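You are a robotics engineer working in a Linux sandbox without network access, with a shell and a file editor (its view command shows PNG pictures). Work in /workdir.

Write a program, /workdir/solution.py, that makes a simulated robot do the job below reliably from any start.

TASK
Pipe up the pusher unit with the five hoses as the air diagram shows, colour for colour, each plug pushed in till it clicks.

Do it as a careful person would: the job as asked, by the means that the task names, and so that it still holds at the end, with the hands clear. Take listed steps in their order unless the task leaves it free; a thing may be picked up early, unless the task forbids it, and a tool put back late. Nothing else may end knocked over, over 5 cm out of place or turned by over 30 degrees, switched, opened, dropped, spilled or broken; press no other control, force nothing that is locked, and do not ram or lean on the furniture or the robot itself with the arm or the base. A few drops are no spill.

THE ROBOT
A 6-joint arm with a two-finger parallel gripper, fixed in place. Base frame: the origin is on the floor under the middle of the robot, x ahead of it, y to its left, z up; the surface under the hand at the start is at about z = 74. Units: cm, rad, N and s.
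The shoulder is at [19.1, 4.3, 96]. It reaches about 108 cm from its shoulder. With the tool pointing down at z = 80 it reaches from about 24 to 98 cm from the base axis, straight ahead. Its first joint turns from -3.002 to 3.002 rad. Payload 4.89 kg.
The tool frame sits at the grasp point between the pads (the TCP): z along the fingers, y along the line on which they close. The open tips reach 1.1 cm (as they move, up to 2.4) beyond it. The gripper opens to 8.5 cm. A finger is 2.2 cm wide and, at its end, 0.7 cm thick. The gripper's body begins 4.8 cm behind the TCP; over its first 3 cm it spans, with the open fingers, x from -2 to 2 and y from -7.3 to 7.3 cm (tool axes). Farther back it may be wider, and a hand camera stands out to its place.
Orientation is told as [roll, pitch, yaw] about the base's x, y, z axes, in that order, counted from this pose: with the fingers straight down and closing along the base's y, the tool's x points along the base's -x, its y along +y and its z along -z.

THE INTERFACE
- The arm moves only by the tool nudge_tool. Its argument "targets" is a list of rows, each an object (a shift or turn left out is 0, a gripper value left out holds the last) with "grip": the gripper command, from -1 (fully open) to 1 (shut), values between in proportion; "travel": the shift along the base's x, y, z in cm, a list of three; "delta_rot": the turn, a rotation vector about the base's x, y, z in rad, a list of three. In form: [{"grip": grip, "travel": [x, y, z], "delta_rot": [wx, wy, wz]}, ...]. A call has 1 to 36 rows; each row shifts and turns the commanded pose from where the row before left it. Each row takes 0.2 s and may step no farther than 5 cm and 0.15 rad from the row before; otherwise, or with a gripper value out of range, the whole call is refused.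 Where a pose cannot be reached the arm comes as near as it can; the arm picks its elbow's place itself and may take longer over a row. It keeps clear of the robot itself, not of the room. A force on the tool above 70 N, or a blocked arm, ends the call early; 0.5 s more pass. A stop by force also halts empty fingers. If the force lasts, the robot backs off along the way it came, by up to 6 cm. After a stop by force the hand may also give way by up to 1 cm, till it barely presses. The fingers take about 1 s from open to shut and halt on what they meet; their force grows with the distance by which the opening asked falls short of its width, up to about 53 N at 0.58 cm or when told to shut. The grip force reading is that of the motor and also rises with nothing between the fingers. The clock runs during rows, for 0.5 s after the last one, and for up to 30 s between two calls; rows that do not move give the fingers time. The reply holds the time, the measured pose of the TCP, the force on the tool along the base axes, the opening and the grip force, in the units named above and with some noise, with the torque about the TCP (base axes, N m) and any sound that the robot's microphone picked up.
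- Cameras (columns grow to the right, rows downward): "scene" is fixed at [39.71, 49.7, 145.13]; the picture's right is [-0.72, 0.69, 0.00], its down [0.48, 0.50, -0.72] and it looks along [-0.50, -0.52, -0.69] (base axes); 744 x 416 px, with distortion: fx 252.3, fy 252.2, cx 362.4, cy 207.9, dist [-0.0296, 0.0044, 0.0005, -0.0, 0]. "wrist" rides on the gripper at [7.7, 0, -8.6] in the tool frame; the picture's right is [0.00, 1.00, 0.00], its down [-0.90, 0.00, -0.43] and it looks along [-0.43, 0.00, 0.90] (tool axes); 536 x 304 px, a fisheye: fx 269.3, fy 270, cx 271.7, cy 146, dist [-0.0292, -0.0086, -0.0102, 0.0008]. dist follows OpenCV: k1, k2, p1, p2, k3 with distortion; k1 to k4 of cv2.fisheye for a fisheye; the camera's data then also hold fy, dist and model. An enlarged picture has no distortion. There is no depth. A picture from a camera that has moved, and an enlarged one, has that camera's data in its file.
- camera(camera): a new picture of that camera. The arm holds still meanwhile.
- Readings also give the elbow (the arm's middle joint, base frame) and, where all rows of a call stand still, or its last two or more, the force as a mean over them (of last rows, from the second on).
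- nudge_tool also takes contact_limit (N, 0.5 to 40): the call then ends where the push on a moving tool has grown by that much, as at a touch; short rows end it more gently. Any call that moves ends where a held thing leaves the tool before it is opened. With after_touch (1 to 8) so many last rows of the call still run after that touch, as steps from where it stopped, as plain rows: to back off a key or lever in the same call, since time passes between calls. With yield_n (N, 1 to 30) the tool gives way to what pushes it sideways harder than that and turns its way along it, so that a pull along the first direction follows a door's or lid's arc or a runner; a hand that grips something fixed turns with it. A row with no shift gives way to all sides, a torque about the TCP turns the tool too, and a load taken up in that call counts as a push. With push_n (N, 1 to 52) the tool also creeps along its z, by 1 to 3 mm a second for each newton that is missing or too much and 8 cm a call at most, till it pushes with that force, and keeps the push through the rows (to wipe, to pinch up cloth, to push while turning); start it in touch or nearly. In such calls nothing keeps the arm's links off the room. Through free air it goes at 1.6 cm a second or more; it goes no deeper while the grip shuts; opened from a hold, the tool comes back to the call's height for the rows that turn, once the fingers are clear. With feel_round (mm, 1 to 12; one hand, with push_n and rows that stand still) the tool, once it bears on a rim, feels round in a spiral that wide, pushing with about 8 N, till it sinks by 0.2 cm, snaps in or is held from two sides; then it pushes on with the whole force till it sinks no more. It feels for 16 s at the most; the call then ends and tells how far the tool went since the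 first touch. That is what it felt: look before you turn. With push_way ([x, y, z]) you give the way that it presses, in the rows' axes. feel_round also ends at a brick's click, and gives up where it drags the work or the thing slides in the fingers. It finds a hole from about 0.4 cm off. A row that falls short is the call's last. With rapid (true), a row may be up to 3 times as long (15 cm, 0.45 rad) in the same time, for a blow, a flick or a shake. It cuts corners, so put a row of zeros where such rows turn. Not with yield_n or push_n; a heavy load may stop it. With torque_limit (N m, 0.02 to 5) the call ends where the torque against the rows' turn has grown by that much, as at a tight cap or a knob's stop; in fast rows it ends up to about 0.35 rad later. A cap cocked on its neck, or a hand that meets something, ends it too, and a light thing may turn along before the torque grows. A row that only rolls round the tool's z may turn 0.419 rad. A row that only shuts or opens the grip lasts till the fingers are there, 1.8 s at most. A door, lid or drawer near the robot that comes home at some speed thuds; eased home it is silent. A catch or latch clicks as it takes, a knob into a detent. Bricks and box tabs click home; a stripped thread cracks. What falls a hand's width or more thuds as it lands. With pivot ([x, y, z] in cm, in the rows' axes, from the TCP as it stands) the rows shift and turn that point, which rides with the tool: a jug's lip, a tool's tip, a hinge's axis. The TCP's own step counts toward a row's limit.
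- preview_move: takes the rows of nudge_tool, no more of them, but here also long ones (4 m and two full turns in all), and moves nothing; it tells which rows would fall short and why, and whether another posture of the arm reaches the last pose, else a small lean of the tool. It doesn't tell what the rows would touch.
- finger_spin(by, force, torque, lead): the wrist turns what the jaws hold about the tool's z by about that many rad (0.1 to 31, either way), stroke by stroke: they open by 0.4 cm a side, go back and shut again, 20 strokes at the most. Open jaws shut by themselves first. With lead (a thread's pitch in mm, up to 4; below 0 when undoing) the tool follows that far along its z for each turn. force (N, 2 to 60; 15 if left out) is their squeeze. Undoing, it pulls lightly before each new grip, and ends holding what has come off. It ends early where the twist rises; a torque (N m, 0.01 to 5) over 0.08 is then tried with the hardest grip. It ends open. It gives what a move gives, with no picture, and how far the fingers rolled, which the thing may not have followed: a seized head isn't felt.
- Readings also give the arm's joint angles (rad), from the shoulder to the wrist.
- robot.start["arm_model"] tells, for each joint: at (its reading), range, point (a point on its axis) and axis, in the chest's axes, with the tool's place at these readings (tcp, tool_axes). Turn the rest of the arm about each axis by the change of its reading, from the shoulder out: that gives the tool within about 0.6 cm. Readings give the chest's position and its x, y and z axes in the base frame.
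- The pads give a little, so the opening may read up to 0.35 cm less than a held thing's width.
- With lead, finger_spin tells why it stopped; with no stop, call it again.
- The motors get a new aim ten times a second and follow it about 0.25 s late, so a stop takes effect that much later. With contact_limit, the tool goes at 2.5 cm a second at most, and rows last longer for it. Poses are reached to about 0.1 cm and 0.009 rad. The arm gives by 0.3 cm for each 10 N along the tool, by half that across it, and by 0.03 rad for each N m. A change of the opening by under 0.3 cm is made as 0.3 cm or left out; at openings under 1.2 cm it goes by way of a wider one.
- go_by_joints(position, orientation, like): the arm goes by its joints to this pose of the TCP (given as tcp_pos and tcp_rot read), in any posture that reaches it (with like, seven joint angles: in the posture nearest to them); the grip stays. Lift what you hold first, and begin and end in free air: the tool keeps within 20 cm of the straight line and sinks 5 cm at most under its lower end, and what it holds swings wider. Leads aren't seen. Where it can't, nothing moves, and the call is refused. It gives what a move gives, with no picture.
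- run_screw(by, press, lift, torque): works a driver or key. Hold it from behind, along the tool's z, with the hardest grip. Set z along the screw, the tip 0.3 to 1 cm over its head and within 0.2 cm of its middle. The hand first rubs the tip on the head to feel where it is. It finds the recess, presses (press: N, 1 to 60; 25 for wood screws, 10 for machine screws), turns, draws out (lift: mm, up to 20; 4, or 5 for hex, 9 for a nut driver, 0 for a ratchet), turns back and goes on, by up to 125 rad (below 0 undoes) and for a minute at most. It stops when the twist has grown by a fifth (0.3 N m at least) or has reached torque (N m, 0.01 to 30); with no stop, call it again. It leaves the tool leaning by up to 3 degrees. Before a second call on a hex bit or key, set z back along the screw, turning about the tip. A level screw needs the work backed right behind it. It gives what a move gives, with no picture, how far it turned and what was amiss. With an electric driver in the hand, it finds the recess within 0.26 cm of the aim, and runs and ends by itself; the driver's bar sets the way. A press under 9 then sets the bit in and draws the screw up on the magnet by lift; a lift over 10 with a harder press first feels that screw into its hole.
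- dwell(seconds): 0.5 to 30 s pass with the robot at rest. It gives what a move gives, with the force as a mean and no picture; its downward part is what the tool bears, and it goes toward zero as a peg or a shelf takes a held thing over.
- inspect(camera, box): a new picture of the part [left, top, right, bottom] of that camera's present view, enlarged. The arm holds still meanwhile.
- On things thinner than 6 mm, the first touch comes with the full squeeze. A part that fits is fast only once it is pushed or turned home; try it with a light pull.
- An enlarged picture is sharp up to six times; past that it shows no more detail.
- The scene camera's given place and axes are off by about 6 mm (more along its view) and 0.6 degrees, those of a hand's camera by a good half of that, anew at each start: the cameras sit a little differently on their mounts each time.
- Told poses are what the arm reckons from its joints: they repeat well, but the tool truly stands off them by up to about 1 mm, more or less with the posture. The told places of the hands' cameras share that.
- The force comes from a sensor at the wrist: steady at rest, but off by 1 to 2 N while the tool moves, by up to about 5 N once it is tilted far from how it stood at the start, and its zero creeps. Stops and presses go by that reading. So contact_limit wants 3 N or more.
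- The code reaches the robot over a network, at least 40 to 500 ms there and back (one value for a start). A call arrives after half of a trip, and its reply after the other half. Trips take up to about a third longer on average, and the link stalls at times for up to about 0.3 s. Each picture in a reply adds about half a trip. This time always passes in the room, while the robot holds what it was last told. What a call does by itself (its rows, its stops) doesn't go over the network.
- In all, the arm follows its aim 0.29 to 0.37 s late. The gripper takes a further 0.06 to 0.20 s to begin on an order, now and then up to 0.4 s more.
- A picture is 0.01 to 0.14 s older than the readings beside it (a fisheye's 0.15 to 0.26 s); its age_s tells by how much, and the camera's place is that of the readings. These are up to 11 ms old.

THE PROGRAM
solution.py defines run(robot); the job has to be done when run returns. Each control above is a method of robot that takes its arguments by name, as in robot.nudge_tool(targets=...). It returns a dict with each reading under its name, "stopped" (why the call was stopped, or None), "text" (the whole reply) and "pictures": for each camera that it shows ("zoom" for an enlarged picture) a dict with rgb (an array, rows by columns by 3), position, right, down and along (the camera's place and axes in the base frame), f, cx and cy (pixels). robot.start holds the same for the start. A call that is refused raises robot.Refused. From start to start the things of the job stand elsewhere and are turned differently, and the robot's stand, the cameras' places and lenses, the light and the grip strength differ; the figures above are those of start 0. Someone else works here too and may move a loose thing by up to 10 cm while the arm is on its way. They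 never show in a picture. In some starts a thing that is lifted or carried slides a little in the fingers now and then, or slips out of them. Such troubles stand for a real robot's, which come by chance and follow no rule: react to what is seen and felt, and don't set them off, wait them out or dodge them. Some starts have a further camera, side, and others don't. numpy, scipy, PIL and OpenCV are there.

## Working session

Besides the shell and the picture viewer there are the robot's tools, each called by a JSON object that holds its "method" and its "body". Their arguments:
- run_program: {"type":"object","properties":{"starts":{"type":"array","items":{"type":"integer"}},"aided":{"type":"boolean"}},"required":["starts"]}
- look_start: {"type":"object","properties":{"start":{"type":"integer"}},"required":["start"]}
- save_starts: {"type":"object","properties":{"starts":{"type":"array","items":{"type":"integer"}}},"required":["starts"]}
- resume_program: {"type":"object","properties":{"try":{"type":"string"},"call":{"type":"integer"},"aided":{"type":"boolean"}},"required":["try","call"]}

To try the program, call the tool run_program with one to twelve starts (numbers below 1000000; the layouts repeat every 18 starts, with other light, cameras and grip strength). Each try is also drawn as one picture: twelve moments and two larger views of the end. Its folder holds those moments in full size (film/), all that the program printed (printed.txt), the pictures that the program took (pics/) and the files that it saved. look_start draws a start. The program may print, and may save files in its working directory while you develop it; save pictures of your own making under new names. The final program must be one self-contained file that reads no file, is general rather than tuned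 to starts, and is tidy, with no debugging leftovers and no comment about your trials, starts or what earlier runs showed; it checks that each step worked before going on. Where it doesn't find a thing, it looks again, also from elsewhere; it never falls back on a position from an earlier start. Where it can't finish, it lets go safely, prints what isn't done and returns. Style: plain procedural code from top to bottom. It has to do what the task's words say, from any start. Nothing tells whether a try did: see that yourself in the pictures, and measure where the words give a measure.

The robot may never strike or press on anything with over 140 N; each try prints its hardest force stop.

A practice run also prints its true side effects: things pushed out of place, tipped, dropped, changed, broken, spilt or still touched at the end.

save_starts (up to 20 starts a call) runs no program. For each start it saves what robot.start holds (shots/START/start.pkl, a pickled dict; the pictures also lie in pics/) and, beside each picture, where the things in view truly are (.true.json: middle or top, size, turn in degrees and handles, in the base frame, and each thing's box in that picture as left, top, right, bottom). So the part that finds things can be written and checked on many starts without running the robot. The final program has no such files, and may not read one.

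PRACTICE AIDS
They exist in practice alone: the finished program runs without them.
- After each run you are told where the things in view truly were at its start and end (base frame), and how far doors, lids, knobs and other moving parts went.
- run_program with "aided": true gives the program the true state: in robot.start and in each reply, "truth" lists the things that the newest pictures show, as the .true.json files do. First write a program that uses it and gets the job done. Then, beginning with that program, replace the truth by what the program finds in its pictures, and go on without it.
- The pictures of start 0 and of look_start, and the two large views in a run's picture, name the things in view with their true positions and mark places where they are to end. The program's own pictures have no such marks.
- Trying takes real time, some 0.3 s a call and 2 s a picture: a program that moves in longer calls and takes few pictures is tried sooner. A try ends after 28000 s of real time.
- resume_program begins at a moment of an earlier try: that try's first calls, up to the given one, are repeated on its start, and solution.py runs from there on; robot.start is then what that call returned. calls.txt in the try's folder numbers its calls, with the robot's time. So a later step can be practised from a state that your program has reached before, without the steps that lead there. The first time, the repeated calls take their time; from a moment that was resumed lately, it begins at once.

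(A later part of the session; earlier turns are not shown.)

{"method": "run_program", "body": {"starts": [122,123,124,125,126,127,128,134,135,141,152,160], "aided": false}}

```text
start 122: the program ran to its end; ended at 716 s after 527 calls; force stops 0; side effects: none; picture: runs/018_start122/film.png
truly, at the start (base frame, cm): blue hose middle [56.3, -28.7, 74.4]; blue hose plug middle [67.4, -16.1, 74.7], turned -41.0 degrees; blue hose plug middle [45.3, -41.3, 74.7], turned -41.0 degrees; black hose middle [51.8, -11.7, 74.4]; black hose plug middle [61.7, 1.8, 74.7], turned -36.0 degrees; black hose plug middle [41.9, -25.2, 74.7], turned -36.0 degrees; red hose middle [47.1, -35.5, 74.4]; red hose plug middle [57.3, -22.3, 74.7], turned -38.0 degrees; red hose plug middle [36.9, -48.8, 74.7], turned -37.0 degrees; green hose middle [19.9, -45.3, 74.4]; green hose plug middle [31.5, -33.2, 74.7], turned -44.0 degrees; green hose plug middle [8.4, -57.5, 74.7], turned -44.0 degrees; yellow hose middle [26.1, -54.0, 74.4]; yellow hose plug middle [34.4, -39.5, 74.7], turned -29.0 degrees; yellow hose plug middle [17.9, -68.7, 74.7], turned -30.0 degrees
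truly, at the end (base frame, cm): blue hose middle [63.5, -24.1, 77.5]; blue hose plug middle [74.8, -25.8, 78.5], turned -138.0 degrees; blue hose plug middle [63.6, -35.0, 78.5], turned 43.0 degrees; black hose middle [58.6, -27.7, 77.7]; black hose plug middle [69.0, -30.6, 78.5], turned -140.0 degrees; black hose plug middle [60.1, -37.9, 78.5], turned 41.0 degrees; red hose middle [46.6, -37.5, 77.4]; red hose plug middle [56.6, -40.7, 78.5], turned -138.0 degrees; red hose plug middle [48.4, -47.4, 78.5], turned 43.0 degrees; green hose middle [41.4, -42.4, 77.9]; green hose plug middle [53.1, -43.6, 78.5], turned -138.0 degrees; green hose plug middle [40.8, -53.7, 78.5], turned 41.0 degrees; yellow hose middle [33.6, -48.7, 77.5]; yellow hose plug middle [45.0, -50.2, 78.5], turned -137.0 degrees; yellow hose plug middle [33.4, -59.8, 78.5], turned 43.0 degrees; pusher unit middle [54.9, -48.4, 78.8], turned -141.0 degrees
All five hoses are plugged in.

start 123: the program ran to its end; ended at 843 s after 529 calls; force stops 0; side effects: none; picture: runs/018_start123/film.png
truly, at the start (base frame, cm): blue hose middle [45.4, -28.2, 74.4]; blue hose plug middle [55.9, -15.3, 74.7], turned -36.0 degrees; blue hose plug middle [33.7, -40.2, 74.7], turned -47.0 degrees; black hose middle [53.8, -24.6, 74.4]; black hose plug middle [63.7, -11.0, 74.7], turned -35.0 degrees; black hose plug middle [44.2, -38.3, 74.7], turned -35.0 degrees; red hose middle [48.4, -46.6, 74.4]; red hose plug middle [60.9, -35.4, 74.7], turned -48.0 degrees; red hose plug middle [35.9, -57.8, 74.7], turned -48.0 degrees; green hose middle [20.5, -59.5, 74.4]; green hose plug middle [32.7, -48.1, 74.7], turned -47.0 degrees; green hose plug middle [8.4, -71.1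, 74.7], turned -47.0 degrees; yellow hose middle [24.3, -64.2, 74.4]; yellow hose plug middle [35.4, -51.6, 74.7], turned -41.0 degrees; yellow hose plug middle [13.3, -76.8, 74.7], turned -41.0 degrees
truly, at the end (base frame, cm): blue hose middle [59.7, -31.6, 77.4]; blue hose plug middle [71.1, -32.8, 78.5], turned -135.0 degrees; blue hose plug middle [60.3, -42.5, 78.5], turned 46.0 degrees; black hose middle [55.0, -35.4, 77.7]; black hose plug middle [65.5, -37.8, 78.5], turned -137.0 degrees; black hose plug middle [56.9, -45.5, 78.5], turned 47.0 degrees; red hose middle [43.5, -45.7, 77.5]; red hose plug middle [53.6, -48.5, 78.5], turned -137.0 degrees; red hose plug middle [45.8, -55.5, 78.5], turned 46.0 degrees; green hose middle [38.5, -50.9, 77.9]; green hose plug middle [50.3, -51.5, 78.5], turned -138.0 degrees; green hose plug middle [38.4, -62.2, 78.5], turned 43.0 degrees; yellow hose middle [31.0, -57.5, 77.5]; yellow hose plug middle [42.5, -58.6, 78.5], turned -135.0 degrees; yellow hose plug middle [31.3, -68.5, 78.5], turned 45.0 degrees; pusher unit middle [52.3, -56.3, 78.8], turned -138.0 degrees
All five hoses are plugged in.

start 124: the program ran to its end; ended at 697 s after 508 calls; force stops 0; side effects: none; picture: runs/018_start124/film.png
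truly, at the start (base frame, cm): blue hose middle [70.8, -26.3, 74.4]; blue hose plug middle [84.6, -16.8, 74.7], turned -55.0 degrees; blue hose plug middle [57.1, -35.8, 74.7], turned -55.0 degrees; black hose middle [74.6, -16.6, 74.4]; black hose plug middle [88.2, -6.9, 74.7], turned -54.0 degrees; black hose plug middle [61.1, -26.5, 74.7], turned -54.0 degrees; red hose middle [53.1, -45.8, 74.4]; red hose plug middle [65.8, -34.9, 74.7], turned -49.0 degrees; red hose plug middle [40.4, -56.8, 74.7], turned -49.0 degrees; green hose middle [37.0, -45.5, 74.4]; green hose plug middle [47.7, -32.6, 74.7], turned -39.0 degrees; green hose plug middle [26.4, -58.4, 74.7], turned -39.0 degrees; yellow hose middle [38.9, -53.8, 74.4]; yellow hose plug middle [51.9, -43.2, 74.7], turned -50.0 degrees; yellow hose plug middle [26.0, -64.6, 74.7], turned -50.0 degrees
truly, at the end (base frame, cm): blue hose middle [75.8, -25.9, 77.4]; blue hose plug middle [87.1, -27.4, 78.5], turned -137.0 degrees; blue hose plug middle [76.1, -36.8, 78.5], turned 45.0 degrees; black hose middle [70.9, -29.6, 77.7]; black hose plug middle [81.4, -32.2, 78.5], turned -139.0 degrees; black hose plug middle [72.6, -39.7, 78.5], turned 43.0 degrees; red hose middle [59.1, -39.6, 77.5]; red hose plug middle [69.2, -42.6, 78.5], turned -138.0 degrees; red hose plug middle [61.2, -49.5, 78.5], turned 44.0 degrees; green hose middle [54.0, -44.6, 78.0]; green hose plug middle [65.8, -45.6, 78.5], turned -138.0 degrees; green hose plug middle [53.6, -55.9, 78.5], turned 36.0 degrees; yellow hose middle [46.3, -51.0, 77.6]; yellow hose plug middle [57.8, -52.4, 78.5], turned -137.0 degrees; yellow hose plug middle [46.4, -62.1, 78.5], turned 43.0 degrees; pusher unit middle [67.6, -50.4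, 78.8], turned -140.0 degrees
All five hoses are plugged in.

start 125: the program ran to its end; ended at 915 s after 529 calls; force stops 0; side effects: none; picture: runs/018_start125/film.png
truly, at the start (base frame, cm): blue hose middle [58.7, -37.6, 74.4]; blue hose plug middle [72.2, -27.6, 74.7], turned -53.0 degrees; blue hose plug middle [44.8, -47.0, 74.7], turned -58.0 degrees; black hose middle [52.9, -22.5, 74.4]; black hose plug middle [62.1, -8.5, 74.7], turned -33.0 degrees; black hose plug middle [43.7, -36.5, 74.7], turned -33.0 degrees; red hose middle [45.9, -51.4, 74.4]; red hose plug middle [61.0, -44.3, 74.7], turned -70.0 degrees; red hose plug middle [32.5, -61.2, 74.7], turned -48.0 degrees; green hose middle [22.2, -47.1, 74.4]; green hose plug middle [33.9, -35.1, 74.7], turned -44.0 degrees; green hose plug middle [10.5, -59.1, 74.7], turned -44.0 degrees; yellow hose middle [26.9, -53.9, 74.4]; yellow hose plug middle [39.1, -42.4, 74.7], turned -46.0 degrees; yellow hose plug middle [14.9, -65.5, 74.7], turned -46.0 degrees
truly, at the end (base frame, cm): blue hose middle [62.5, -32.5, 77.2]; blue hose plug middle [73.9, -32.9, 78.5], turned -131.0 degrees; blue hose plug middle [63.9, -43.3, 78.5], turned 50.0 degrees; black hose middle [58.1, -36.7, 77.6]; black hose plug middle [68.7, -38.3, 78.5], turned -133.0 degrees; black hose plug middle [60.7, -46.6, 78.5], turned 50.0 degrees; red hose middle [47.3, -47.8, 77.5]; red hose plug middle [57.6, -49.8, 78.5], turned -133.0 degrees; red hose plug middle [50.3, -57.4, 78.5], turned 50.0 degrees; green hose middle [42.7, -53.3, 78.0]; green hose plug middle [54.5, -53.1, 78.5], turned -133.0 degrees; green hose plug middle [43.4, -64.6, 78.5], turned 43.0 degrees;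 yellow hose middle [35.6, -60.4, 77.5]; yellow hose plug middle [47.2, -60.6, 78.5], turned -131.0 degrees; yellow hose plug middle [36.8, -71.4, 78.5], turned 50.0 degrees; pusher unit middle [56.8, -57.7, 78.8], turned -134.0 degrees
Looking again: the fingers do not get down beside the blue plug
All five hoses are plugged in.

start 126: the program ran to its end; ended at 1168 s after 643 calls; force stops 0; side effects: none; picture: runs/018_start126/film.png
truly, at the start (base frame, cm): blue hose middle [71.0, -16.7, 74.4]; blue hose plug middle [83.7, -5.7, 74.7], turned -49.0 degrees; blue hose plug middle [58.4, -27.7, 74.7], turned -49.0 degrees; black hose middle [64.4, -12.1, 74.4]; black hose plug middle [75.1, 0.8, 74.7], turned -39.0 degrees; black hose plug middle [53.8, -25.1, 74.7], turned -39.0 degrees; red hose middle [61.7, -37.1, 74.5]; red hose plug middle [73.5, -25.2, 74.7], turned -49.0 degrees; red hose plug middle [51.5, -50.3, 74.8], turned -41.0 degrees; green hose middle [36.0, -42.7, 74.4]; green hose plug middle [46.7, -29.8, 74.7], turned -39.0 degrees; green hose plug middle [25.4, -55.7, 74.7], turned -39.0 degrees; yellow hose middle [50.4, -48.5, 74.4]; yellow hose plug middle [64.0, -38.8, 74.7], turned -52.0 degrees; yellow hose plug middle [36.1, -57.3, 74.7], turned -61.0 degrees
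truly, at the end (base frame, cm): blue hose middle [71.1, -20.1, 77.4]; blue hose plug middle [82.6, -20.7, 78.5], turned -132.0 degrees; blue hose plug middle [72.3, -31.0, 78.5], turned 48.0 degrees; black hose middle [66.7, -24.2, 77.7]; black hose plug middle [77.3, -26.0, 78.5], turned -133.0 degrees; black hose plug middle [69.1, -34.2, 78.5], turned 48.0 degrees; red hose middle [55.8, -35.1, 77.5]; red hose plug middle [66.0, -37.3, 78.5], turned -131.0 degrees; red hose plug middle [58.6, -44.8, 78.5], turned 49.0 degrees; green hose middle [51.1, -40.6, 77.9]; green hose plug middle [62.8, -40.6, 78.5], turned -138.0 degrees; green hose plug middle [51.6, -51.9, 78.5], turned 45.0 degrees; yellow hose middle [43.9, -47.7, 77.4]; yellow hose plug middle [55.4, -48.0, 78.5], turned -132.0 degrees; yellow hose plug middle [44.9, -58.7, 78.5], turned 47.0 degrees; pusher unit middle [65.1, -45.2, 78.8], turned -135.0 degrees
Looking again: the fingers do not get down beside the red plug
Looking again: the fingers do not get down beside the yellow plug
Looking again: the fingers do not get down beside the blue plug
Looking again: the fingers do not hold the green plug
All five hoses are plugged in.

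start 127: the program ran to its end; ended at 1402 s after 930 calls; force stops 0; side effects: none; picture: runs/018_start127/film.png
truly, at the start (base frame, cm): blue hose middle [67.7, -13.1, 74.4]; blue hose plug middle [78.6, -0.4, 74.7], turned -40.0 degrees; blue hose plug middle [56.8, -25.9, 74.7], turned -40.0 degrees; black hose middle [50.1, -19.2, 74.4]; black hose plug middle [63.3, -8.8, 74.7], turned -52.0 degrees; black hose plug middle [37.0, -29.6, 74.7], turned -52.0 degrees; red hose middle [54.0, -31.4, 74.4]; red hose plug middle [65.0, -18.7, 74.7], turned -41.0 degrees; red hose plug middle [43.1, -44.1, 74.7], turned -41.0 degrees; green hose middle [38.7, -41.8, 74.4]; green hose plug middle [47.4, -27.5, 74.7], turned -33.0 degrees; green hose plug middle [30.1, -56.2, 74.7], turned -32.0 degrees; yellow hose middle [32.5, -54.8, 74.8]; yellow hose plug middle [48.6, -50.5, 74.7], turned 100.0 degrees; yellow hose plug middle [17.9, -62.5, 74.7], turned -56.0 degrees
truly, at the end (base frame, cm): blue hose middle [60.9, -22.8, 77.4]; blue hose plug middle [72.3, -22.0, 78.5], turned -126.0 degrees; blue hose plug middle [63.4, -33.4, 78.5], turned 55.0 degrees; black hose middle [57.0, -27.3, 77.7]; black hose plug middle [67.7, -27.9, 78.5], turned -127.0 degrees; black hose plug middle [60.6, -37.0, 78.5], turned 55.0 degrees; red hose middle [47.4, -39.5, 77.3]; red hose plug middle [57.9, -40.5, 78.5], turned -127.0 degrees; red hose plug middle [51.4, -48.8, 78.5], turned 56.0 degrees; green hose middle [43.4, -45.5, 77.8]; green hose plug middle [55.1, -44.1, 78.5], turned -125.0 degrees; green hose plug middle [45.3, -56.7, 78.5], turned 53.0 degrees; yellow hose middle [37.3, -53.0, 78.2]; yellow hose plug middle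 [48.6, -52.3, 78.6], turned -127.0 degrees; yellow hose plug middle [39.4, -64.1, 78.5], turned -129.0 degrees; pusher unit middle [57.9, -48.4, 78.8], turned -128.0 degrees
Looking again: the fingers do not hold the yellow plug
All five hoses are plugged in.

start 128: the program ran to its end; ended at 1342 s after 818 calls; force stops 0; side effects: none; picture: runs/018_start128/film.png
truly, at the start (base frame, cm): blue hose middle [70.4, -30.7, 74.4]; blue hose plug middle [77.9, -15.7, 74.7], turned -26.0 degrees; blue hose plug middle [63.0, -45.7, 74.7], turned -27.0 degrees; black hose middle [55.2, -24.2, 74.4]; black hose plug middle [67.1, -12.5, 74.7], turned -45.0 degrees; black hose plug middle [43.3, -36.1, 74.7], turned -45.0 degrees; red hose middle [51.4, -46.4, 74.6]; red hose plug middle [64.7, -37.0, 74.7], turned -45.0 degrees; red hose plug middle [35.5, -50.7, 74.7], turned 96.0 degrees; green hose middle [41.3, -56.5, 74.7]; green hose plug middle [48.2, -41.3, 74.8], turned -28.0 degrees; green hose plug middle [32.7, -70.8, 74.7], turned -35.0 degrees; yellow hose middle [36.0, -74.2, 74.4]; yellow hose plug middle [50.1, -65.0, 74.7], turned -57.0 degrees; yellow hose plug middle [22.1, -83.5, 74.7], turned -57.0 degrees
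truly, at the end (base frame, cm): blue hose middle [72.2, -35.6, 77.4]; blue hose plug middle [83.6, -36.0, 78.5], turned -132.0 degrees; blue hose plug middle [73.6, -46.4, 78.5], turned 48.0 degrees; black hose middle [67.8, -39.7, 77.7]; black hose plug middle [78.5, -41.4, 78.5], turned -133.0 degrees; black hose plug middle [70.4, -49.7, 78.5], turned 49.0 degrees; red hose middle [56.8, -51.1, 77.4]; red hose plug middle [63.8, -39.2, 75.0], turned 2.0 degrees; red hose plug middle [59.8, -60.4, 78.5], turned -131.0 degrees; green hose middle [52.9, -56.2, 77.2]; green hose plug middle [64.1, -56.0, 78.4], turned 38.0 degrees; green hose plug middle [52.9, -67.5, 78.5], turned 46.0 degrees; yellow hose middle [45.2, -63.3, 77.3]; yellow hose plug middle [56.7, -63.5, 78.4], turned -129.0 degrees; yellow hose plug middle [46.3, -74.3, 78.5], turned 48.0 degrees; pusher unit middle [66.4, -60.7, 78.8], turned -134.0 degrees
Looking again: the fingers do not hold the yellow plug
Looking again: the fingers do not get down beside the green plug
Looking again: the fingers do not get down beside the green plug
Looking again: the fingers do not get down beside the red plug
Not plugged in, or not seen to be: red at valve A

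start 134: the program ran to its end; ended at 834 s after 594 calls; force stops 0; side effects: none; picture: runs/018_start134/film.png
truly, at the start (base frame, cm): blue hose middle [70.1, -12.9, 74.5]; blue hose plug middle [84.3, -4.2, 74.7], turned -57.0 degrees; blue hose plug middle [55.2, -20.6, 74.8], turned -72.0 degrees; black hose middle [61.4, -15.2, 74.4]; black hose plug middle [70.6, -1.2, 74.7], turned -33.0 degrees; black hose plug middle [52.3, -29.2, 74.7], turned -33.0 degrees; red hose middle [52.6, -29.3, 75.3]; red hose plug middle [56.7, -13.4, 74.9], turned -33.0 degrees; red hose plug middle [45.1, -44.2, 74.7], turned -35.0 degrees; green hose middle [29.4, -40.6, 74.4]; green hose plug middle [42.1, -29.6, 74.7], turned -49.0 degrees; green hose plug middle [16.7, -51.6, 74.7], turned -49.0 degrees; yellow hose middle [31.3, -46.9, 74.4]; yellow hose plug middle [45.1, -37.3, 74.7], turned -55.0 degrees; yellow hose plug middle [17.7, -56.6, 74.7], turned -55.0 degrees; pusher unit middle [57.5, -43.4, 78.8], turned -135.0 degrees
truly, at the end (base frame, cm): blue hose middle [63.6, -18.4, 77.4]; blue hose plug middle [75.0, -18.9, 78.5], turned -132.0 degrees; blue hose plug middle [64.8, -29.2, 78.5], turned 53.0 degrees; black hose middle [59.1, -22.4, 77.6]; black hose plug middle [69.7, -24.2, 78.5], turned -134.0 degrees; black hose plug middle [61.6, -32.4, 78.5], turned 50.0 degrees; red hose middle [48.2, -33.3, 78.0]; red hose plug middle [58.4, -35.6, 78.5], turned 46.0 degrees; red hose plug middle [51.0, -43.1, 78.5], turned 46.0 degrees; green hose middle [43.4, -38.8, 77.7]; green hose plug middle [55.2, -38.8, 78.5], turned -132.0 degrees; green hose plug middle [44.0, -50.1, 78.5], turned 46.0 degrees; yellow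 hose middle [36.3, -45.9, 77.4]; yellow hose plug middle [47.8, -46.2, 78.5], turned -131.0 degrees; yellow hose plug middle [37.3, -56.9, 78.5], turned 48.0 degrees; pusher unit middle [57.5, -43.4, 78.8], turned -135.0 degrees
All five hoses are plugged in.

start 135: the program ran to its end; ended at 826 s after 523 calls; force stops 0; side effects: none; picture: runs/018_start135/film.png
truly, at the start (base frame, cm): blue hose middle [50.9, -31.7, 74.4]; blue hose plug middle [66.4, -25.3, 74.7], turned -67.0 degrees; blue hose plug middle [35.4, -38.2, 74.7], turned -67.0 degrees; black hose middle [54.7, -28.7, 74.7]; black hose plug middle [63.7, -14.5, 74.7], turned 148.0 degrees; black hose plug middle [46.6, -43.3, 74.7], turned -29.0 degrees; red hose middle [51.7, -45.5, 74.4]; red hose plug middle [64.0, -34.1, 74.7], turned -47.0 degrees; red hose plug middle [39.4, -56.9, 74.7], turned -47.0 degrees; green hose middle [19.0, -63.7, 74.4]; green hose plug middle [30.3, -51.4, 74.7], turned -42.0 degrees; green hose plug middle [7.8, -76.2, 74.7], turned -42.0 degrees; yellow hose middle [36.2, -61.6, 74.4]; yellow hose plug middle [48.4, -50.1, 74.7], turned -47.0 degrees; yellow hose plug middle [24.0, -73.1, 74.7], turned -47.0 degrees
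truly, at the end (base frame, cm): blue hose middle [59.8, -31.3, 77.8]; blue hose plug middle [71.3, -30.5, 78.5], turned -126.0 degrees; blue hose plug middle [62.4, -42.0, 78.5], turned 55.0 degrees; black hose middle [56.8, -35.2, 77.8]; black hose plug middle [66.7, -36.4, 78.5], turned 53.0 degrees; black hose plug middle [59.7, -45.5, 78.5], turned -124.0 degrees; red hose middle [46.5, -48.1, 77.5]; red hose plug middle [56.9, -49.1, 78.5], turned -126.0 degrees; red hose plug middle [50.4, -57.4, 78.5], turned 56.0 degrees; green hose middle [42.4, -54.0, 77.9]; green hose plug middle [54.1, -52.6, 78.5], turned -125.0 degrees; green hose plug middle [44.3, -65.2, 78.5], turned 54.0 degrees; yellow hose middle [36.2, -62.0, 77.5]; yellow hose plug middle [47.7, -60.9, 78.5], turned -124.0 degrees; yellow hose plug middle [38.5, -72.8, 78.5], turned 55.0 degrees; pusher unit middle [57.0, -57.0, 78.8], turned -128.0 degrees
All five hoses are plugged in.

start 141: the program ran to its end; ended at 719 s after 541 calls; force stops 0; side effects: none; picture: runs/018_start141/film.png
truly, at the start (base frame, cm): blue hose middle [45.4, -28.2, 74.4]; blue hose plug middle [55.9, -15.3, 74.7], turned -36.0 degrees; blue hose plug middle [33.7, -40.2, 74.7], turned -47.0 degrees; black hose middle [53.8, -24.6, 74.4]; black hose plug middle [63.7, -11.0, 74.7], turned -35.0 degrees; black hose plug middle [44.2, -38.3, 74.7], turned -35.0 degrees; red hose middle [48.4, -46.6, 74.4]; red hose plug middle [60.9, -35.4, 74.7], turned -48.0 degrees; red hose plug middle [35.9, -57.8, 74.7], turned -48.0 degrees; green hose middle [20.5, -59.5, 74.4]; green hose plug middle [32.7, -48.1, 74.7], turned -47.0 degrees; green hose plug middle [8.4, -71.1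, 74.7], turned -47.0 degrees; yellow hose middle [24.3, -64.2, 74.4]; yellow hose plug middle [35.4, -51.6, 74.7], turned -41.0 degrees; yellow hose plug middle [13.3, -76.8, 74.7], turned -41.0 degrees
truly, at the end (base frame, cm): blue hose middle [59.7, -31.6, 77.4]; blue hose plug middle [71.1, -32.8, 78.5], turned -135.0 degrees; blue hose plug middle [60.3, -42.5, 78.5], turned 45.0 degrees; black hose middle [55.0, -35.4, 77.7]; black hose plug middle [65.5, -37.8, 78.5], turned -137.0 degrees; black hose plug middle [56.9, -45.5, 78.5], turned 46.0 degrees; red hose middle [43.5, -45.7, 77.5]; red hose plug middle [53.6, -48.5, 78.5], turned -137.0 degrees; red hose plug middle [45.8, -55.6, 78.5], turned 45.0 degrees; green hose middle [38.5, -50.9, 77.9]; green hose plug middle [50.3, -51.5, 78.5], turned -138.0 degrees; green hose plug middle [38.4, -62.2, 78.5], turned 43.0 degrees; yellow hose middle [31.0, -57.5, 77.5]; yellow hose plug middle [42.5, -58.5, 78.5], turned -135.0 degrees; yellow hose plug middle [31.3, -68.6, 78.5], turned 44.0 degrees; pusher unit middle [52.3, -56.3, 78.8], turned -138.0 degrees
All five hoses are plugged in.

start 152: the program ran to its end; ended at 1003 s after 634 calls; force stops 0; side effects: none; picture: runs/018_start152/film.png
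truly, at the start (base frame, cm): blue hose middle [70.1, -12.9, 74.5]; blue hose plug middle [84.3, -4.2, 74.7], turned -57.0 degrees; blue hose plug middle [55.2, -20.6, 74.8], turned -72.0 degrees; black hose middle [61.4, -15.2, 74.4]; black hose plug middle [70.6, -1.2, 74.7], turned -33.0 degrees; black hose plug middle [52.3, -29.2, 74.7], turned -33.0 degrees; red hose middle [52.6, -29.3, 75.3]; red hose plug middle [56.7, -13.4, 74.9], turned -33.0 degrees; red hose plug middle [45.1, -44.2, 74.7], turned -35.0 degrees; green hose middle [29.4, -40.6, 74.4]; green hose plug middle [42.1, -29.6, 74.7], turned -49.0 degrees; green hose plug middle [16.7, -51.6, 74.7], turned -49.0 degrees; yellow hose middle [31.3, -46.9, 74.4]; yellow hose plug middle [45.1, -37.3, 74.7], turned -55.0 degrees; yellow hose plug middle [17.7, -56.6, 74.7], turned -55.0 degrees; pusher unit middle [57.5, -43.4, 78.8], turned -135.0 degrees
truly, at the end (base frame, cm): blue hose middle [63.6, -18.3, 77.4]; blue hose plug middle [75.0, -19.0, 78.5], turned -132.0 degrees; blue hose plug middle [64.7, -29.2, 78.5], turned 53.0 degrees; black hose middle [59.2, -22.4, 77.6]; black hose plug middle [69.7, -24.3, 78.5], turned -134.0 degrees; black hose plug middle [61.6, -32.4, 78.5], turned 49.0 degrees; red hose middle [48.0, -33.4, 77.9]; red hose plug middle [58.4, -35.5, 78.5], turned -135.0 degrees; red hose plug middle [51.0, -43.1, 78.5], turned 47.0 degrees; green hose middle [43.5, -38.8, 77.7]; green hose plug middle [55.2, -38.8, 78.5], turned -132.0 degrees; green hose plug middle [44.0, -50.1, 78.5], turned 47.0 degrees; yellow hose middle [36.3, -45.9, 77.4]; yellow hose plug middle [47.8, -46.3, 78.5], turned -131.0 degrees; yellow hose plug middle [37.3, -56.9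, 78.5], turned 47.0 degrees; pusher unit middle [57.5, -43.4, 78.8], turned -135.0 degrees
Looking again: the fingers do not get down beside the yellow plug
Looking again: the fingers do not get down beside the black plug
All five hoses are plugged in.

start 160: the program ran to its end; ended at 796 s after 572 calls; force stops 0; side effects: none; picture: runs/018_start160/film.png
truly, at the start (base frame, cm): blue hose middle [70.8, -26.3, 74.4]; blue hose plug middle [84.6, -16.8, 74.7], turned -55.0 degrees; blue hose plug middle [57.1, -35.8, 74.7], turned -55.0 degrees; black hose middle [74.6, -16.6, 74.4]; black hose plug middle [88.2, -6.9, 74.7], turned -54.0 degrees; black hose plug middle [61.1, -26.5, 74.7], turned -54.0 degrees; red hose middle [53.1, -45.8, 74.4]; red hose plug middle [65.8, -34.9, 74.7], turned -49.0 degrees; red hose plug middle [40.4, -56.8, 74.7], turned -49.0 degrees; green hose middle [37.0, -45.5, 74.4]; green hose plug middle [47.7, -32.6, 74.7], turned -39.0 degrees; green hose plug middle [26.4, -58.4, 74.7], turned -39.0 degrees; yellow hose middle [38.9, -53.8, 74.4]; yellow hose plug middle [51.9, -43.2, 74.7], turned -50.0 degrees; yellow hose plug middle [26.0, -64.6, 74.7], turned -50.0 degrees
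truly, at the end (base frame, cm): blue hose middle [75.6, -26.0, 77.4]; blue hose plug middle [86.9, -27.3, 78.5], turned -136.0 degrees; blue hose plug middle [76.0, -36.9, 78.5], turned 44.0 degrees; black hose middle [70.8, -29.7, 77.7]; black hose plug middle [81.3, -32.3, 78.5], turned -137.0 degrees; black hose plug middle [72.6, -39.9, 78.5], turned 44.0 degrees; red hose middle [59.2, -39.9, 77.4]; red hose plug middle [69.3, -42.8, 78.5], turned -137.0 degrees; red hose plug middle [61.3, -49.8, 78.5], turned 45.0 degrees; green hose middle [54.1, -45.0, 77.9]; green hose plug middle [65.8, -45.7, 78.5], turned -137.0 degrees; green hose plug middle [53.8, -56.3, 78.5], turned 42.0 degrees; yellow hose middle [46.5, -51.5, 77.5]; yellow hose plug middle [58.0, -52.7, 78.5], turned -136.0 degrees; yellow hose plug middle [46.7, -62.6, 78.5], turned 45.0 degrees; pusher unit middle [67.8, -50.6, 78.8], turned -139.0 degrees
Looking again: the yellow plug has slid too far in the fingers
All five hoses are plugged in.
```

```bash
cd /workdir; ls; cat tmp/ev.sh; wc -l src/*.py
```

```text
__pycache__
build.sh
pics
runs
shots
solution.py
src
start0
tmp
#!/bin/bash
# events: tmp/ev.sh RUNNO
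for d in /workdir/runs/$1_start*; do echo "== $(basename $d)"; grep -aE 'SETBACK|SHIFT|AFRESH|PRESS|slid|END|left the|Traceback' $d/log.txt | cut -c1-${2:-110}; done
  332 src/a_base.py
  208 src/b_unit.py
  303 src/c_plugs.py
  363 src/d_act.py
   24 src/dev_head.py
  177 src/e_main.py
   13 src/t1.py
 1420 total
```

```bash
cd /workdir; cat src/d_act.py
```

```text
# ---------------------------------------------------------------- picking up

def hand_points(opening):
    """Points on the outside of the fingers, their linkage and the camera, in the hand's frame."""
    half = opening / 2
    corners = np.array([(1.1, half + 0.7, -2.4), (1.1, half + 1.4, 0.0), (1.4, half + 3.1, 2.2),
                        (1.4, half + 3.2, 3.2), (2.0, 6.5, 6.5), (3.8, 6.5, 8.0)])
    side = np.concatenate([np.linspace(a, b, 5) for a, b in zip(corners, corners[1:])])
    camera = [CAMERA + (-2, y, -1.5) for y in (-2, 2)]
    return np.vstack([side * (x, y, 1) for x in (-1, -0.5, 0, 0.5, 1) for y in (-1, 1)] + camera)


def room_for_hand(pose, opening):
    """The hand's distance from the unit and from the plugs that are home, on its way down to the pose."""
    boxes = [((-0.1, -35, -1), (8, 35, 5.4)), ((0.3, -35, 0), (8, 35, 7.6)), ((1.5, -35, 0), (8, 35, 9.7))]
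    boxes += [((-4.5, PORT_Y[port] - 0.8, 3.7), (0, PORT_Y[port] + 0.8, 5.3)) for port in state["home"]]
    points = np.concatenate([place(pose, hand_points(opening) + [0, 0, rise]) for rise in (0, 1.5, 3, 4.5, 6)])
    return min(np.max(np.maximum(low - points, points - high), axis=1).min() for low, high in np.array(boxes))


def wrist_reaches(hand):
    """Whether the wrist gets to this pose, the yaw counted on, without unwinding or nearing the first joint."""
    pose = compose(state["frame"], hand)
    x, y, _ = place(pose, [0, 0, WRIST_HEIGHT]) - FIRST_JOINT
    if np.hypot(x, y) < ARM_OFFSET + 5:
        return False
    first = np.arctan2(y, x) - np.arcsin(ARM_OFFSET / np.hypot(x, y))
    across = np.array([-np.sin(first), np.cos(first), 0]) @ rotation(pose)
    rough = first - hand[5] - state["frame"][5]
    return abs(rough + wrap(np.arctan2(-across[0], across[1]) - rough)) < WRIST_RANGE


def grasps_at(point, hold, pitch, yaw, opening):
    """The hand's poses with this point at hold that clear the unit and the bench, the straightest first."""
    options = product((0, 0.1, -0.1, 0.2, -0.2, 0.3, -0.3, 0.4, -0.4), (0, 0.15, 0.3, 0.45))
    for lean, less in sorted(options, key=lambda option: 2 * abs(option[0]) + option[1]):
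        if less and pitch - less < -0.05:
            continue
        for twist in (0, 0.08, 0.16):
            angles = np.r_[lean, pitch - less, yaw - twist * np.sign(yaw)]
            up = rotation(np.r_[0, 0, 0, angles])
            hand = np.r_[point - up @ hold, angles]
            if wrist_reaches(hand):
                points = place(hand, hand_points(opening))
                sunk = np.max((0.15 - points[:, 2]) * (bench_margin(points) > -0.3))
                hand[:3] += up[:, 2] * max(sunk, 0)
                if sunk < 0.5 and room_for_hand(hand, opening) > 0.25:
                    yield hand
                break


def plug_grasps(pose):
    if pose[4] < 0.75 and not under_loops(pose, 0.5):
        yield from grasps_at(pose[:3], HOLD, np.clip(pose[4], -0.35, 0.65), pose[5], GRASP_OPENING)


def grasp_for(pose):
    """The best of a plug's grasps that the arm reaches, or None."""
    return next((hand for hand in islice(plug_grasps(pose), 12) if in_reach(above(hand, 6), hand)), None)


def above(pose, height):
    return np.r_[place(pose, [0, 0, height]), pose[3:]]


def lower(hand):
    """Go down to the pose, or to just above what the fingers meet; gives by how much they stayed short."""
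    if not move(hand, step=0.3, contact_limit=5):
        move(above(hand_pose(), 0.12))
    return place(invert(hand), hand_pose()[:3])[2]


def come_down(hand):
    if not move_exactly(above(hand, 1.8), within=0.1):
        raise Setback("the hand does not get to its place")
    return lower(hand)


def check_grip(colour):
    if abs(state["reading"]["width"] - PLUG_WIDTH) > 0.25:
        raise Setback(f"the fingers do not hold the {colour} plug")


def expected_hold(pose):
    """Where a plug that lay at this pose is in the hand once the fingers have shut on it."""
    return compose(invert(hand_pose()), pose) * [1, 0, 1, 0, 1, 0]


def grip_afresh(colour, pose, views):
    """Carry a plug that is held by its top to a clear place close by and grip it there properly; gives its pose."""
    others = [other for other in COLOURS if other != colour]
    room = flat_points(np.arange(-2.0, 2.1, 0.25), np.arange(-2.1, 2.2, 0.3))
    choices = []
    for along, across in product((0, -1.5, -3), (-4, -3, -2, -1.2, 1.2, 2, 3, 4)):
        spot = compose(np.r_[pose[:2], PLUG_WIDTH / 2, 0, 0, pose[5]], np.r_[along, across, 0, 0, 0, 0])
        spot[5] = pose[5]
        hand = next(plug_grasps(spot), None)
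        if hand is not None and bench_margin(spot) > 1:
            cover = np.mean([hose_cover(view, place(spot, room), others).mean() for view in views])
            choices.append((cover + 0.01 * np.hypot(along, across) + 0.1 * abs(hand[3]), (spot, hand)))
    if not choices:
        raise Setback(f"there is no clear place near the {colour} plug")
    spot, hand = cheapest(choices)
    height = place(invert(pose), hand_pose()[:3])[2] + HOLD[2]
    log("AFRESH", spot, height)  # DEV
    move(above(hand_pose(), 1.3), above(hand, height + 1.3), step=1.0)
    move(above(hand, height), step=0.3, contact_limit=5)
    check_grip(colour)
    for _ in range(3):  # the hose's spring may slide the plug along the fingers as they open
        set_opening(GRASP_OPENING)
        lower(hand)
        set_opening(0)
        check_grip(colour)
        expected = expected_hold(spot)
        slid = held_plug(colour, expected)[0] - expected[0]
        slide = np.r_[slid * rotation(hand)[:, 0], 0, 0, 0]
        spot, hand = spot + slide, hand + slide
        if -0.25 < slid < 0.6:
            return spot
        if room_for_hand(hand, GRASP_OPENING) < 0.1:
            break
    raise Setback(f"the {colour} plug does not stay between the fingers")


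def pick_up(colour, pose, hand, views):
    """Grip the plug's body and lift it; gives its pose in the hand."""
    set_opening(GRASP_OPENING)
    travel_to(above(hand, 6), 14, settle=2)
    view = zoom_view(pose[:3], 8)
    outline = plug_outline(colour)
    checked, _ = fit_outline(views + [view], outline, pose, [0.3, 0.3, 0.3, 0.2, 0.1, 0.1], (0.25, 0.1, 0.05))
    _, share = fit_outline([view], outline, checked, [0.1, 0.1, 0.1, 0.1, 0.03, 0.03], (0.08,))
    log("third", checked, share)  # DEV
    if share < 0.4:
        raise Setback(f"the {colour} plug has been moved")
    if abs(checked[2] - PLUG_WIDTH / 2) < 0.3 and abs(checked[4]) < 0.06:
        checked[[2, 4]] = PLUG_WIDTH / 2, 0
    hand = grasp_for(checked)
    if hand is None:
        raise Setback(f"there is no room for the hand at the {colour} plug")
    short = come_down(hand)
    log("grasp", hand, "short", short, "expected", compose(invert(hand_pose()), checked))  # DEV
    if short > 0.85:
        raise Setback(f"the fingers do not get down beside the {colour} plug")
    set_opening(0)
    check_grip(colour)
    if short > 0.35:
        checked = grip_afresh(colour, checked, views)
    expected = expected_hold(checked)
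    if expected[2] < -2.35:
        raise Setback(f"the fingers do not get down beside the {colour} plug")
    state["way_back"] = [above(hand_pose(), 0.2), above(hand_pose(), 2.0)]
    move(state["way_back"][-1], step=1.5, settle=2)
    check_grip(colour)
    return held_plug(colour, expected)


def let_go():
    """Lay whatever the hand holds back where it was taken from, open the fingers and rise."""
    way, state["way_back"] = state["way_back"][::-1], []
    if way and state["reading"]["width"] > 0.2:
        if move(*way[:-1], step=2.0):
            move(way[-1], step=0.5, contact_limit=5)
    if state["reading"]["width"] < FULL_OPENING / 2:
        set_opening(max(RELEASE_OPENING, state["reading"]["width"] + 0.7))
    hand = hand_pose()
    if hand[2] < 12:
        move(above(hand, 12 - hand[2]), step=2.0)


# ---------------------------------------------------------------- shifting a hose whose plug cannot be gripped

def failures_at(pose):
    """How often something went wrong about there."""
    return sum(np.linalg.norm(pose[:2] - spot) < 2.5 for spot in state["failed"])


def slides(pose, course):
    """Ways to lay a loose hose elsewhere, with their costs; all of it has to stay well on the bench."""
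    askew = wrap(2 * np.arctan2(*(pose[:2] - course[-1, :2])[::-1]) - np.pi) / 2
    for x, along, turn in product(np.arange(-26, -6, 1.5), (-3, 0, 3, 6), (0, -askew, 0.2 - askew, -0.2 - askew)):
        spot = np.r_[x, pose[1] + along * np.sin(pose[5]), 0, 0, 0, turn]
        motion = compose(spot, np.r_[-pose[:2], 0, 0, 0, 0])
        laid = place(motion, np.vstack([pose, course])[:, :3])
        yield motion, (0.05 * np.linalg.norm(spot[:2] - pose[:2]) + abs(turn)
                       + 20 * max(4.5 - bench_margin(laid).min(), 0) + max(laid[:, 0].max() + 3, 0))


def swings(pose, anchor, side):
    """Ways to swing a hose about its port, with their costs; its spring lets it rest at about 0.85 rad."""
    pivot = np.r_[PORTS[anchor] - [6, 0, 0], 0, 0, 0]
    now = np.arctan2(*(pivot[:2] - pose[:2])[::-1])
    for bearing in np.arange(0.15, 1.2, 0.1):
        motion = compose(pivot + [0, 0, 0, 0, 0, -side * bearing - now], invert(pivot))
        margin = bench_margin(place(motion, pose[:3])) + min(pose[2], 0) / 2  # a drooping end comes up longer
        yield motion, 2 * abs(bearing - 0.85) + 0.25 * max(4 - margin, 0)


def clearest_motion(view, colour, pose, motions):
    """Of the motions, the one that brings the plug to the clearest place."""
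    others = [other for other in COLOURS if other != colour]
    room = flat_points(np.arange(-3, 3.1, 0.3), np.arange(-2.7, 2.8, 0.3))
    choices = []
    for motion, cost in motions:
        landing = compose(motion, np.r_[pose[:2], PLUG_WIDTH / 2, 0, 0, pose[5]])
        cost += (15 * hose_cover(view, place(landing, room), others).mean() + failures_at(landing)
                 + 10 * under_loops(landing, 2.5) + max(4 - np.linalg.norm(landing[:2] - pose[:2]), 0))
        choices.append((cost, motion))
    return cheapest(choices)


def grip_on_tube(view, colour, pose, turn):
    """The hand's pose for the clearest stretch of tube a little behind the plug, fit to be turned by so much."""
    course, shown = trace_tube([view], colour, pose, 21)
    choices = []
    for k in range(4, len(course) - 2):
        spot = np.r_[course[k, :2], TUBE_WIDTH / 2, course[k, 3:]]
        yaw = wrap(2 * spot[5] + turn) / 2 - turn / 2
        hand = next(grasps_at(spot[:3], np.array([0, 0, -2.2]), 0, yaw, TUBE_OPENING), None)
        if hand is not None and shown[k - 2:k + 3].all() and bench_margin(spot) > 0:
            cost = (10 * clutter(view, compose(course[k], np.r_[0.4, 0, 0, 0, 0, 0]), (0.65, 1.6))
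                    + 0.06 * abs(k - 8) + 3 * abs(hand[3]) + 4 * under_loops(spot, 1.0) + 2 * failures_at(spot))
            choices.append((cost, hand))
    if not choices:
        raise Setback(f"there is no room for the hand at the {colour} hose")
    return cheapest(choices)


def shift_hose(colour, pose, motions):
    """Take the hose by its tube and lay it so that its plug can be gripped."""
    target = np.r_[place(pose, [-6, 0, 0])[:2], 0]
    target[0] = min(target[0], -12)
    travel_to(pose_to_see(target, 40, 0.2, (0, 0.15, 0)), 14, settle=2, opening=FULL_OPENING)
    view = zoom_view(target, 36)
    motion = clearest_motion(view, colour, pose, motions)
    hand = grip_on_tube(view, colour, pose, motion[5])
    laid = np.r_[place(motion, hand[:3])[:2], 3.0, 0, 0, hand[5] + motion[5]]
    log("SHIFT", colour, hand, "to", laid)  # DEV
    set_opening(TUBE_OPENING)
    travel_to(above(hand, 6), 14)
    short = come_down(hand)
    set_opening(TUBE_WIDTH - 0.25)
    log("  short", short, "width", state["reading"]["width"], state["reading"]["grasp_force"])  # DEV
    if short > 0.5 or abs(state["reading"]["width"] - TUBE_WIDTH) > 0.2 or state["reading"]["grasp_force"] < 4:
        state["failed"].append(hand[:2])
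        raise Setback(f"the fingers do not hold the {colour} hose")
    lift = 1.5 if under_loops(pose) else 3.5
    if move(above(hand_pose(), lift), above(laid, lift - 0.5), step=1.5):
        move(laid, step=0.5, contact_limit=5)
    let_go()


# ---------------------------------------------------------------- plugging in

def hand_for(plug_pose, hold):
    """The hand's pose that brings the held plug to this pose."""
    hand = compose(np.asarray(plug_pose, float), invert(hold))
    hand[5] = plug_pose[5] + wrap(hand[5] - plug_pose[5])
    return hand


def carry(colour, port, hold, anchor, round_loops):
    """Bring the plug to just in front of its port, low, so that the hose trails on the bench.

    With round_loops it first draws and swings the hose out from under the fitted ones.
    """
    hand = hand_pose()
    x, y, z, _, _, yaw = compose(hand, hold)
    yaw = hand[5] + wrap(yaw - hand[5])
    height = CARRY_Z if state["home"] else PORT_Z + 0.3
    front = np.array([WAIT_X, PORT_Y[port], height, 0, 0, 0])
    widest = 0.7 if round_loops and anchor is None else np.pi / 2
    trailing = np.clip(yaw, -widest, widest)
    last_y = PORT_Y[port] - (4 * np.sin(trailing) if anchor is None else 0)
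    if round_loops:
        out = min(x, LOOP_X - 3.5)
        out_y = y if anchor is None else np.clip(y, PORT_Y[anchor] - 20, PORT_Y[anchor] + 20)
        way = [[out, out_y, max(z, 2.5), 0, 0, yaw], [max(out, LOOP_X - 5), last_y, 4.0, 0, 0, trailing],
               [LOOP_X - 2, last_y, height, 0, 0, trailing]]
    else:
        way = [[min(x, WAIT_X - 1), y, height, 0, 0, yaw]]
    if anchor is None:
        way.append([WAIT_X - 1, last_y, height, 0, 0, trailing])
    else:
        way.append([WAIT_X - 3, last_y, height, 0, 0, 0.15 * yaw])
    for pose in way + [front]:
        if not move(hand_for(pose, hold), step=2.0):
            raise Setback(f"the {colour} hose was stopped on its way")
        state["way_back"].append(hand_for(pose, hold))
        check_grip(colour)


def push_home(face, hold, most=45):
    """Push the plug into the port in short steps, giving way sideways; tells whether it clicked."""
    def depth():
        return place(compose(hand_pose(), hold), [TIP_X, 0, 0])[0] - face[0]

    def clicked():
        return depth() > 0.7 and any(word in state["heard"] for word in ("snap", "click"))

    send(still(3))
    rest, state["heard"] = force(), ""
    for _ in range(30):
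        load = force() - rest
        log("   push %.2f" % depth(), load.round(1), (place(compose(hand_pose(), hold), [TIP_X, 0, 0]) - face).round(2))  # DEV
        if clicked() or -load[0] > np.interp(depth(), (0.1, 0.7), (14, most)) or depth() > 1.8:
            break
        aside = np.clip(load[1:] * (np.abs(load[1:]) > 1.5) * GIVE / 2, -0.12, 0.12)
        if not shift(np.r_[0.2, aside]):
            break
    for _ in range(4):
        load = force() - rest
        if np.linalg.norm(load) < 4:
            break
        shift(load * GIVE * [0.8, 0.5, 0.5])
    log("   eased %.2f" % depth(), (force() - rest).round(1))  # DEV
    return clicked()


def leave_port():
    state["way_back"] = []
    set_opening(RELEASE_OPENING)
    shift([-0.4, 0, 7], step=2.0)


def plug_in(colour, port, hold):
    """Line the plug up with the port by sight and push it home."""
    for dy, dz in ((0, 0), (0, 0.3), (0, -0.3), (0.2, 0), (-0.2, 0)):
        move(hand_for([WAIT_X, PORT_Y[port], PORT_Z, 0, 0, 0], hold), step=1.0, settle=2)
        check_grip(colour)
        hold = held_plug(colour, hold)
        if room_for_hand(hand_for(seated_pose(port), hold), PLUG_WIDTH) < 0:
            raise Setback(f"the {colour} plug has slid too far in the fingers")
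        seen = measure_port(zoom_view(PORTS[port], 5), PORTS[port], 0.6, 0.08)
        log("port", port, None if seen is None else seen - PORTS[port])  # DEV
        if seen is not None and np.linalg.norm(seen - PORTS[port]) > 0.3:
            raise Setback("the pusher unit has moved")
        face = (PORTS[port] if seen is None else seen) + [0, dy, dz]
        move_exactly(hand_for(np.r_[face - [TIP_X + 0.3, 0, 0], 0, 0, 0], hold), place(hold, [TIP_X, 0, 0]))
        if push_home(face, hold):
            state["home"][port] = colour
            leave_port()
            return
        shift([-2.5, 0, 0], step=0.5)
        if seen is None:
            break
    raise Setback(f"the {colour} plug does not go into {PORT_NAMES[port]}")


def press_again(port):
    """Feel for a plug that does not look seated and press it home; tells whether it is there."""
    hold = HOLD + [0.5, 0, 0]
    hand = hand_for(seated_pose(port), np.r_[hold, 0, 0, 0])
    set_opening(RELEASE_OPENING)
    travel_to(above(hand, 6), 14)
    come_down(hand)
    set_opening(0)
    there = abs(state["reading"]["width"] - PLUG_WIDTH) < 0.25
    if there:
        push_home(PORTS[port], np.r_[hold, 0, 0, 0], most=28)
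    leave_port()
    return there
```

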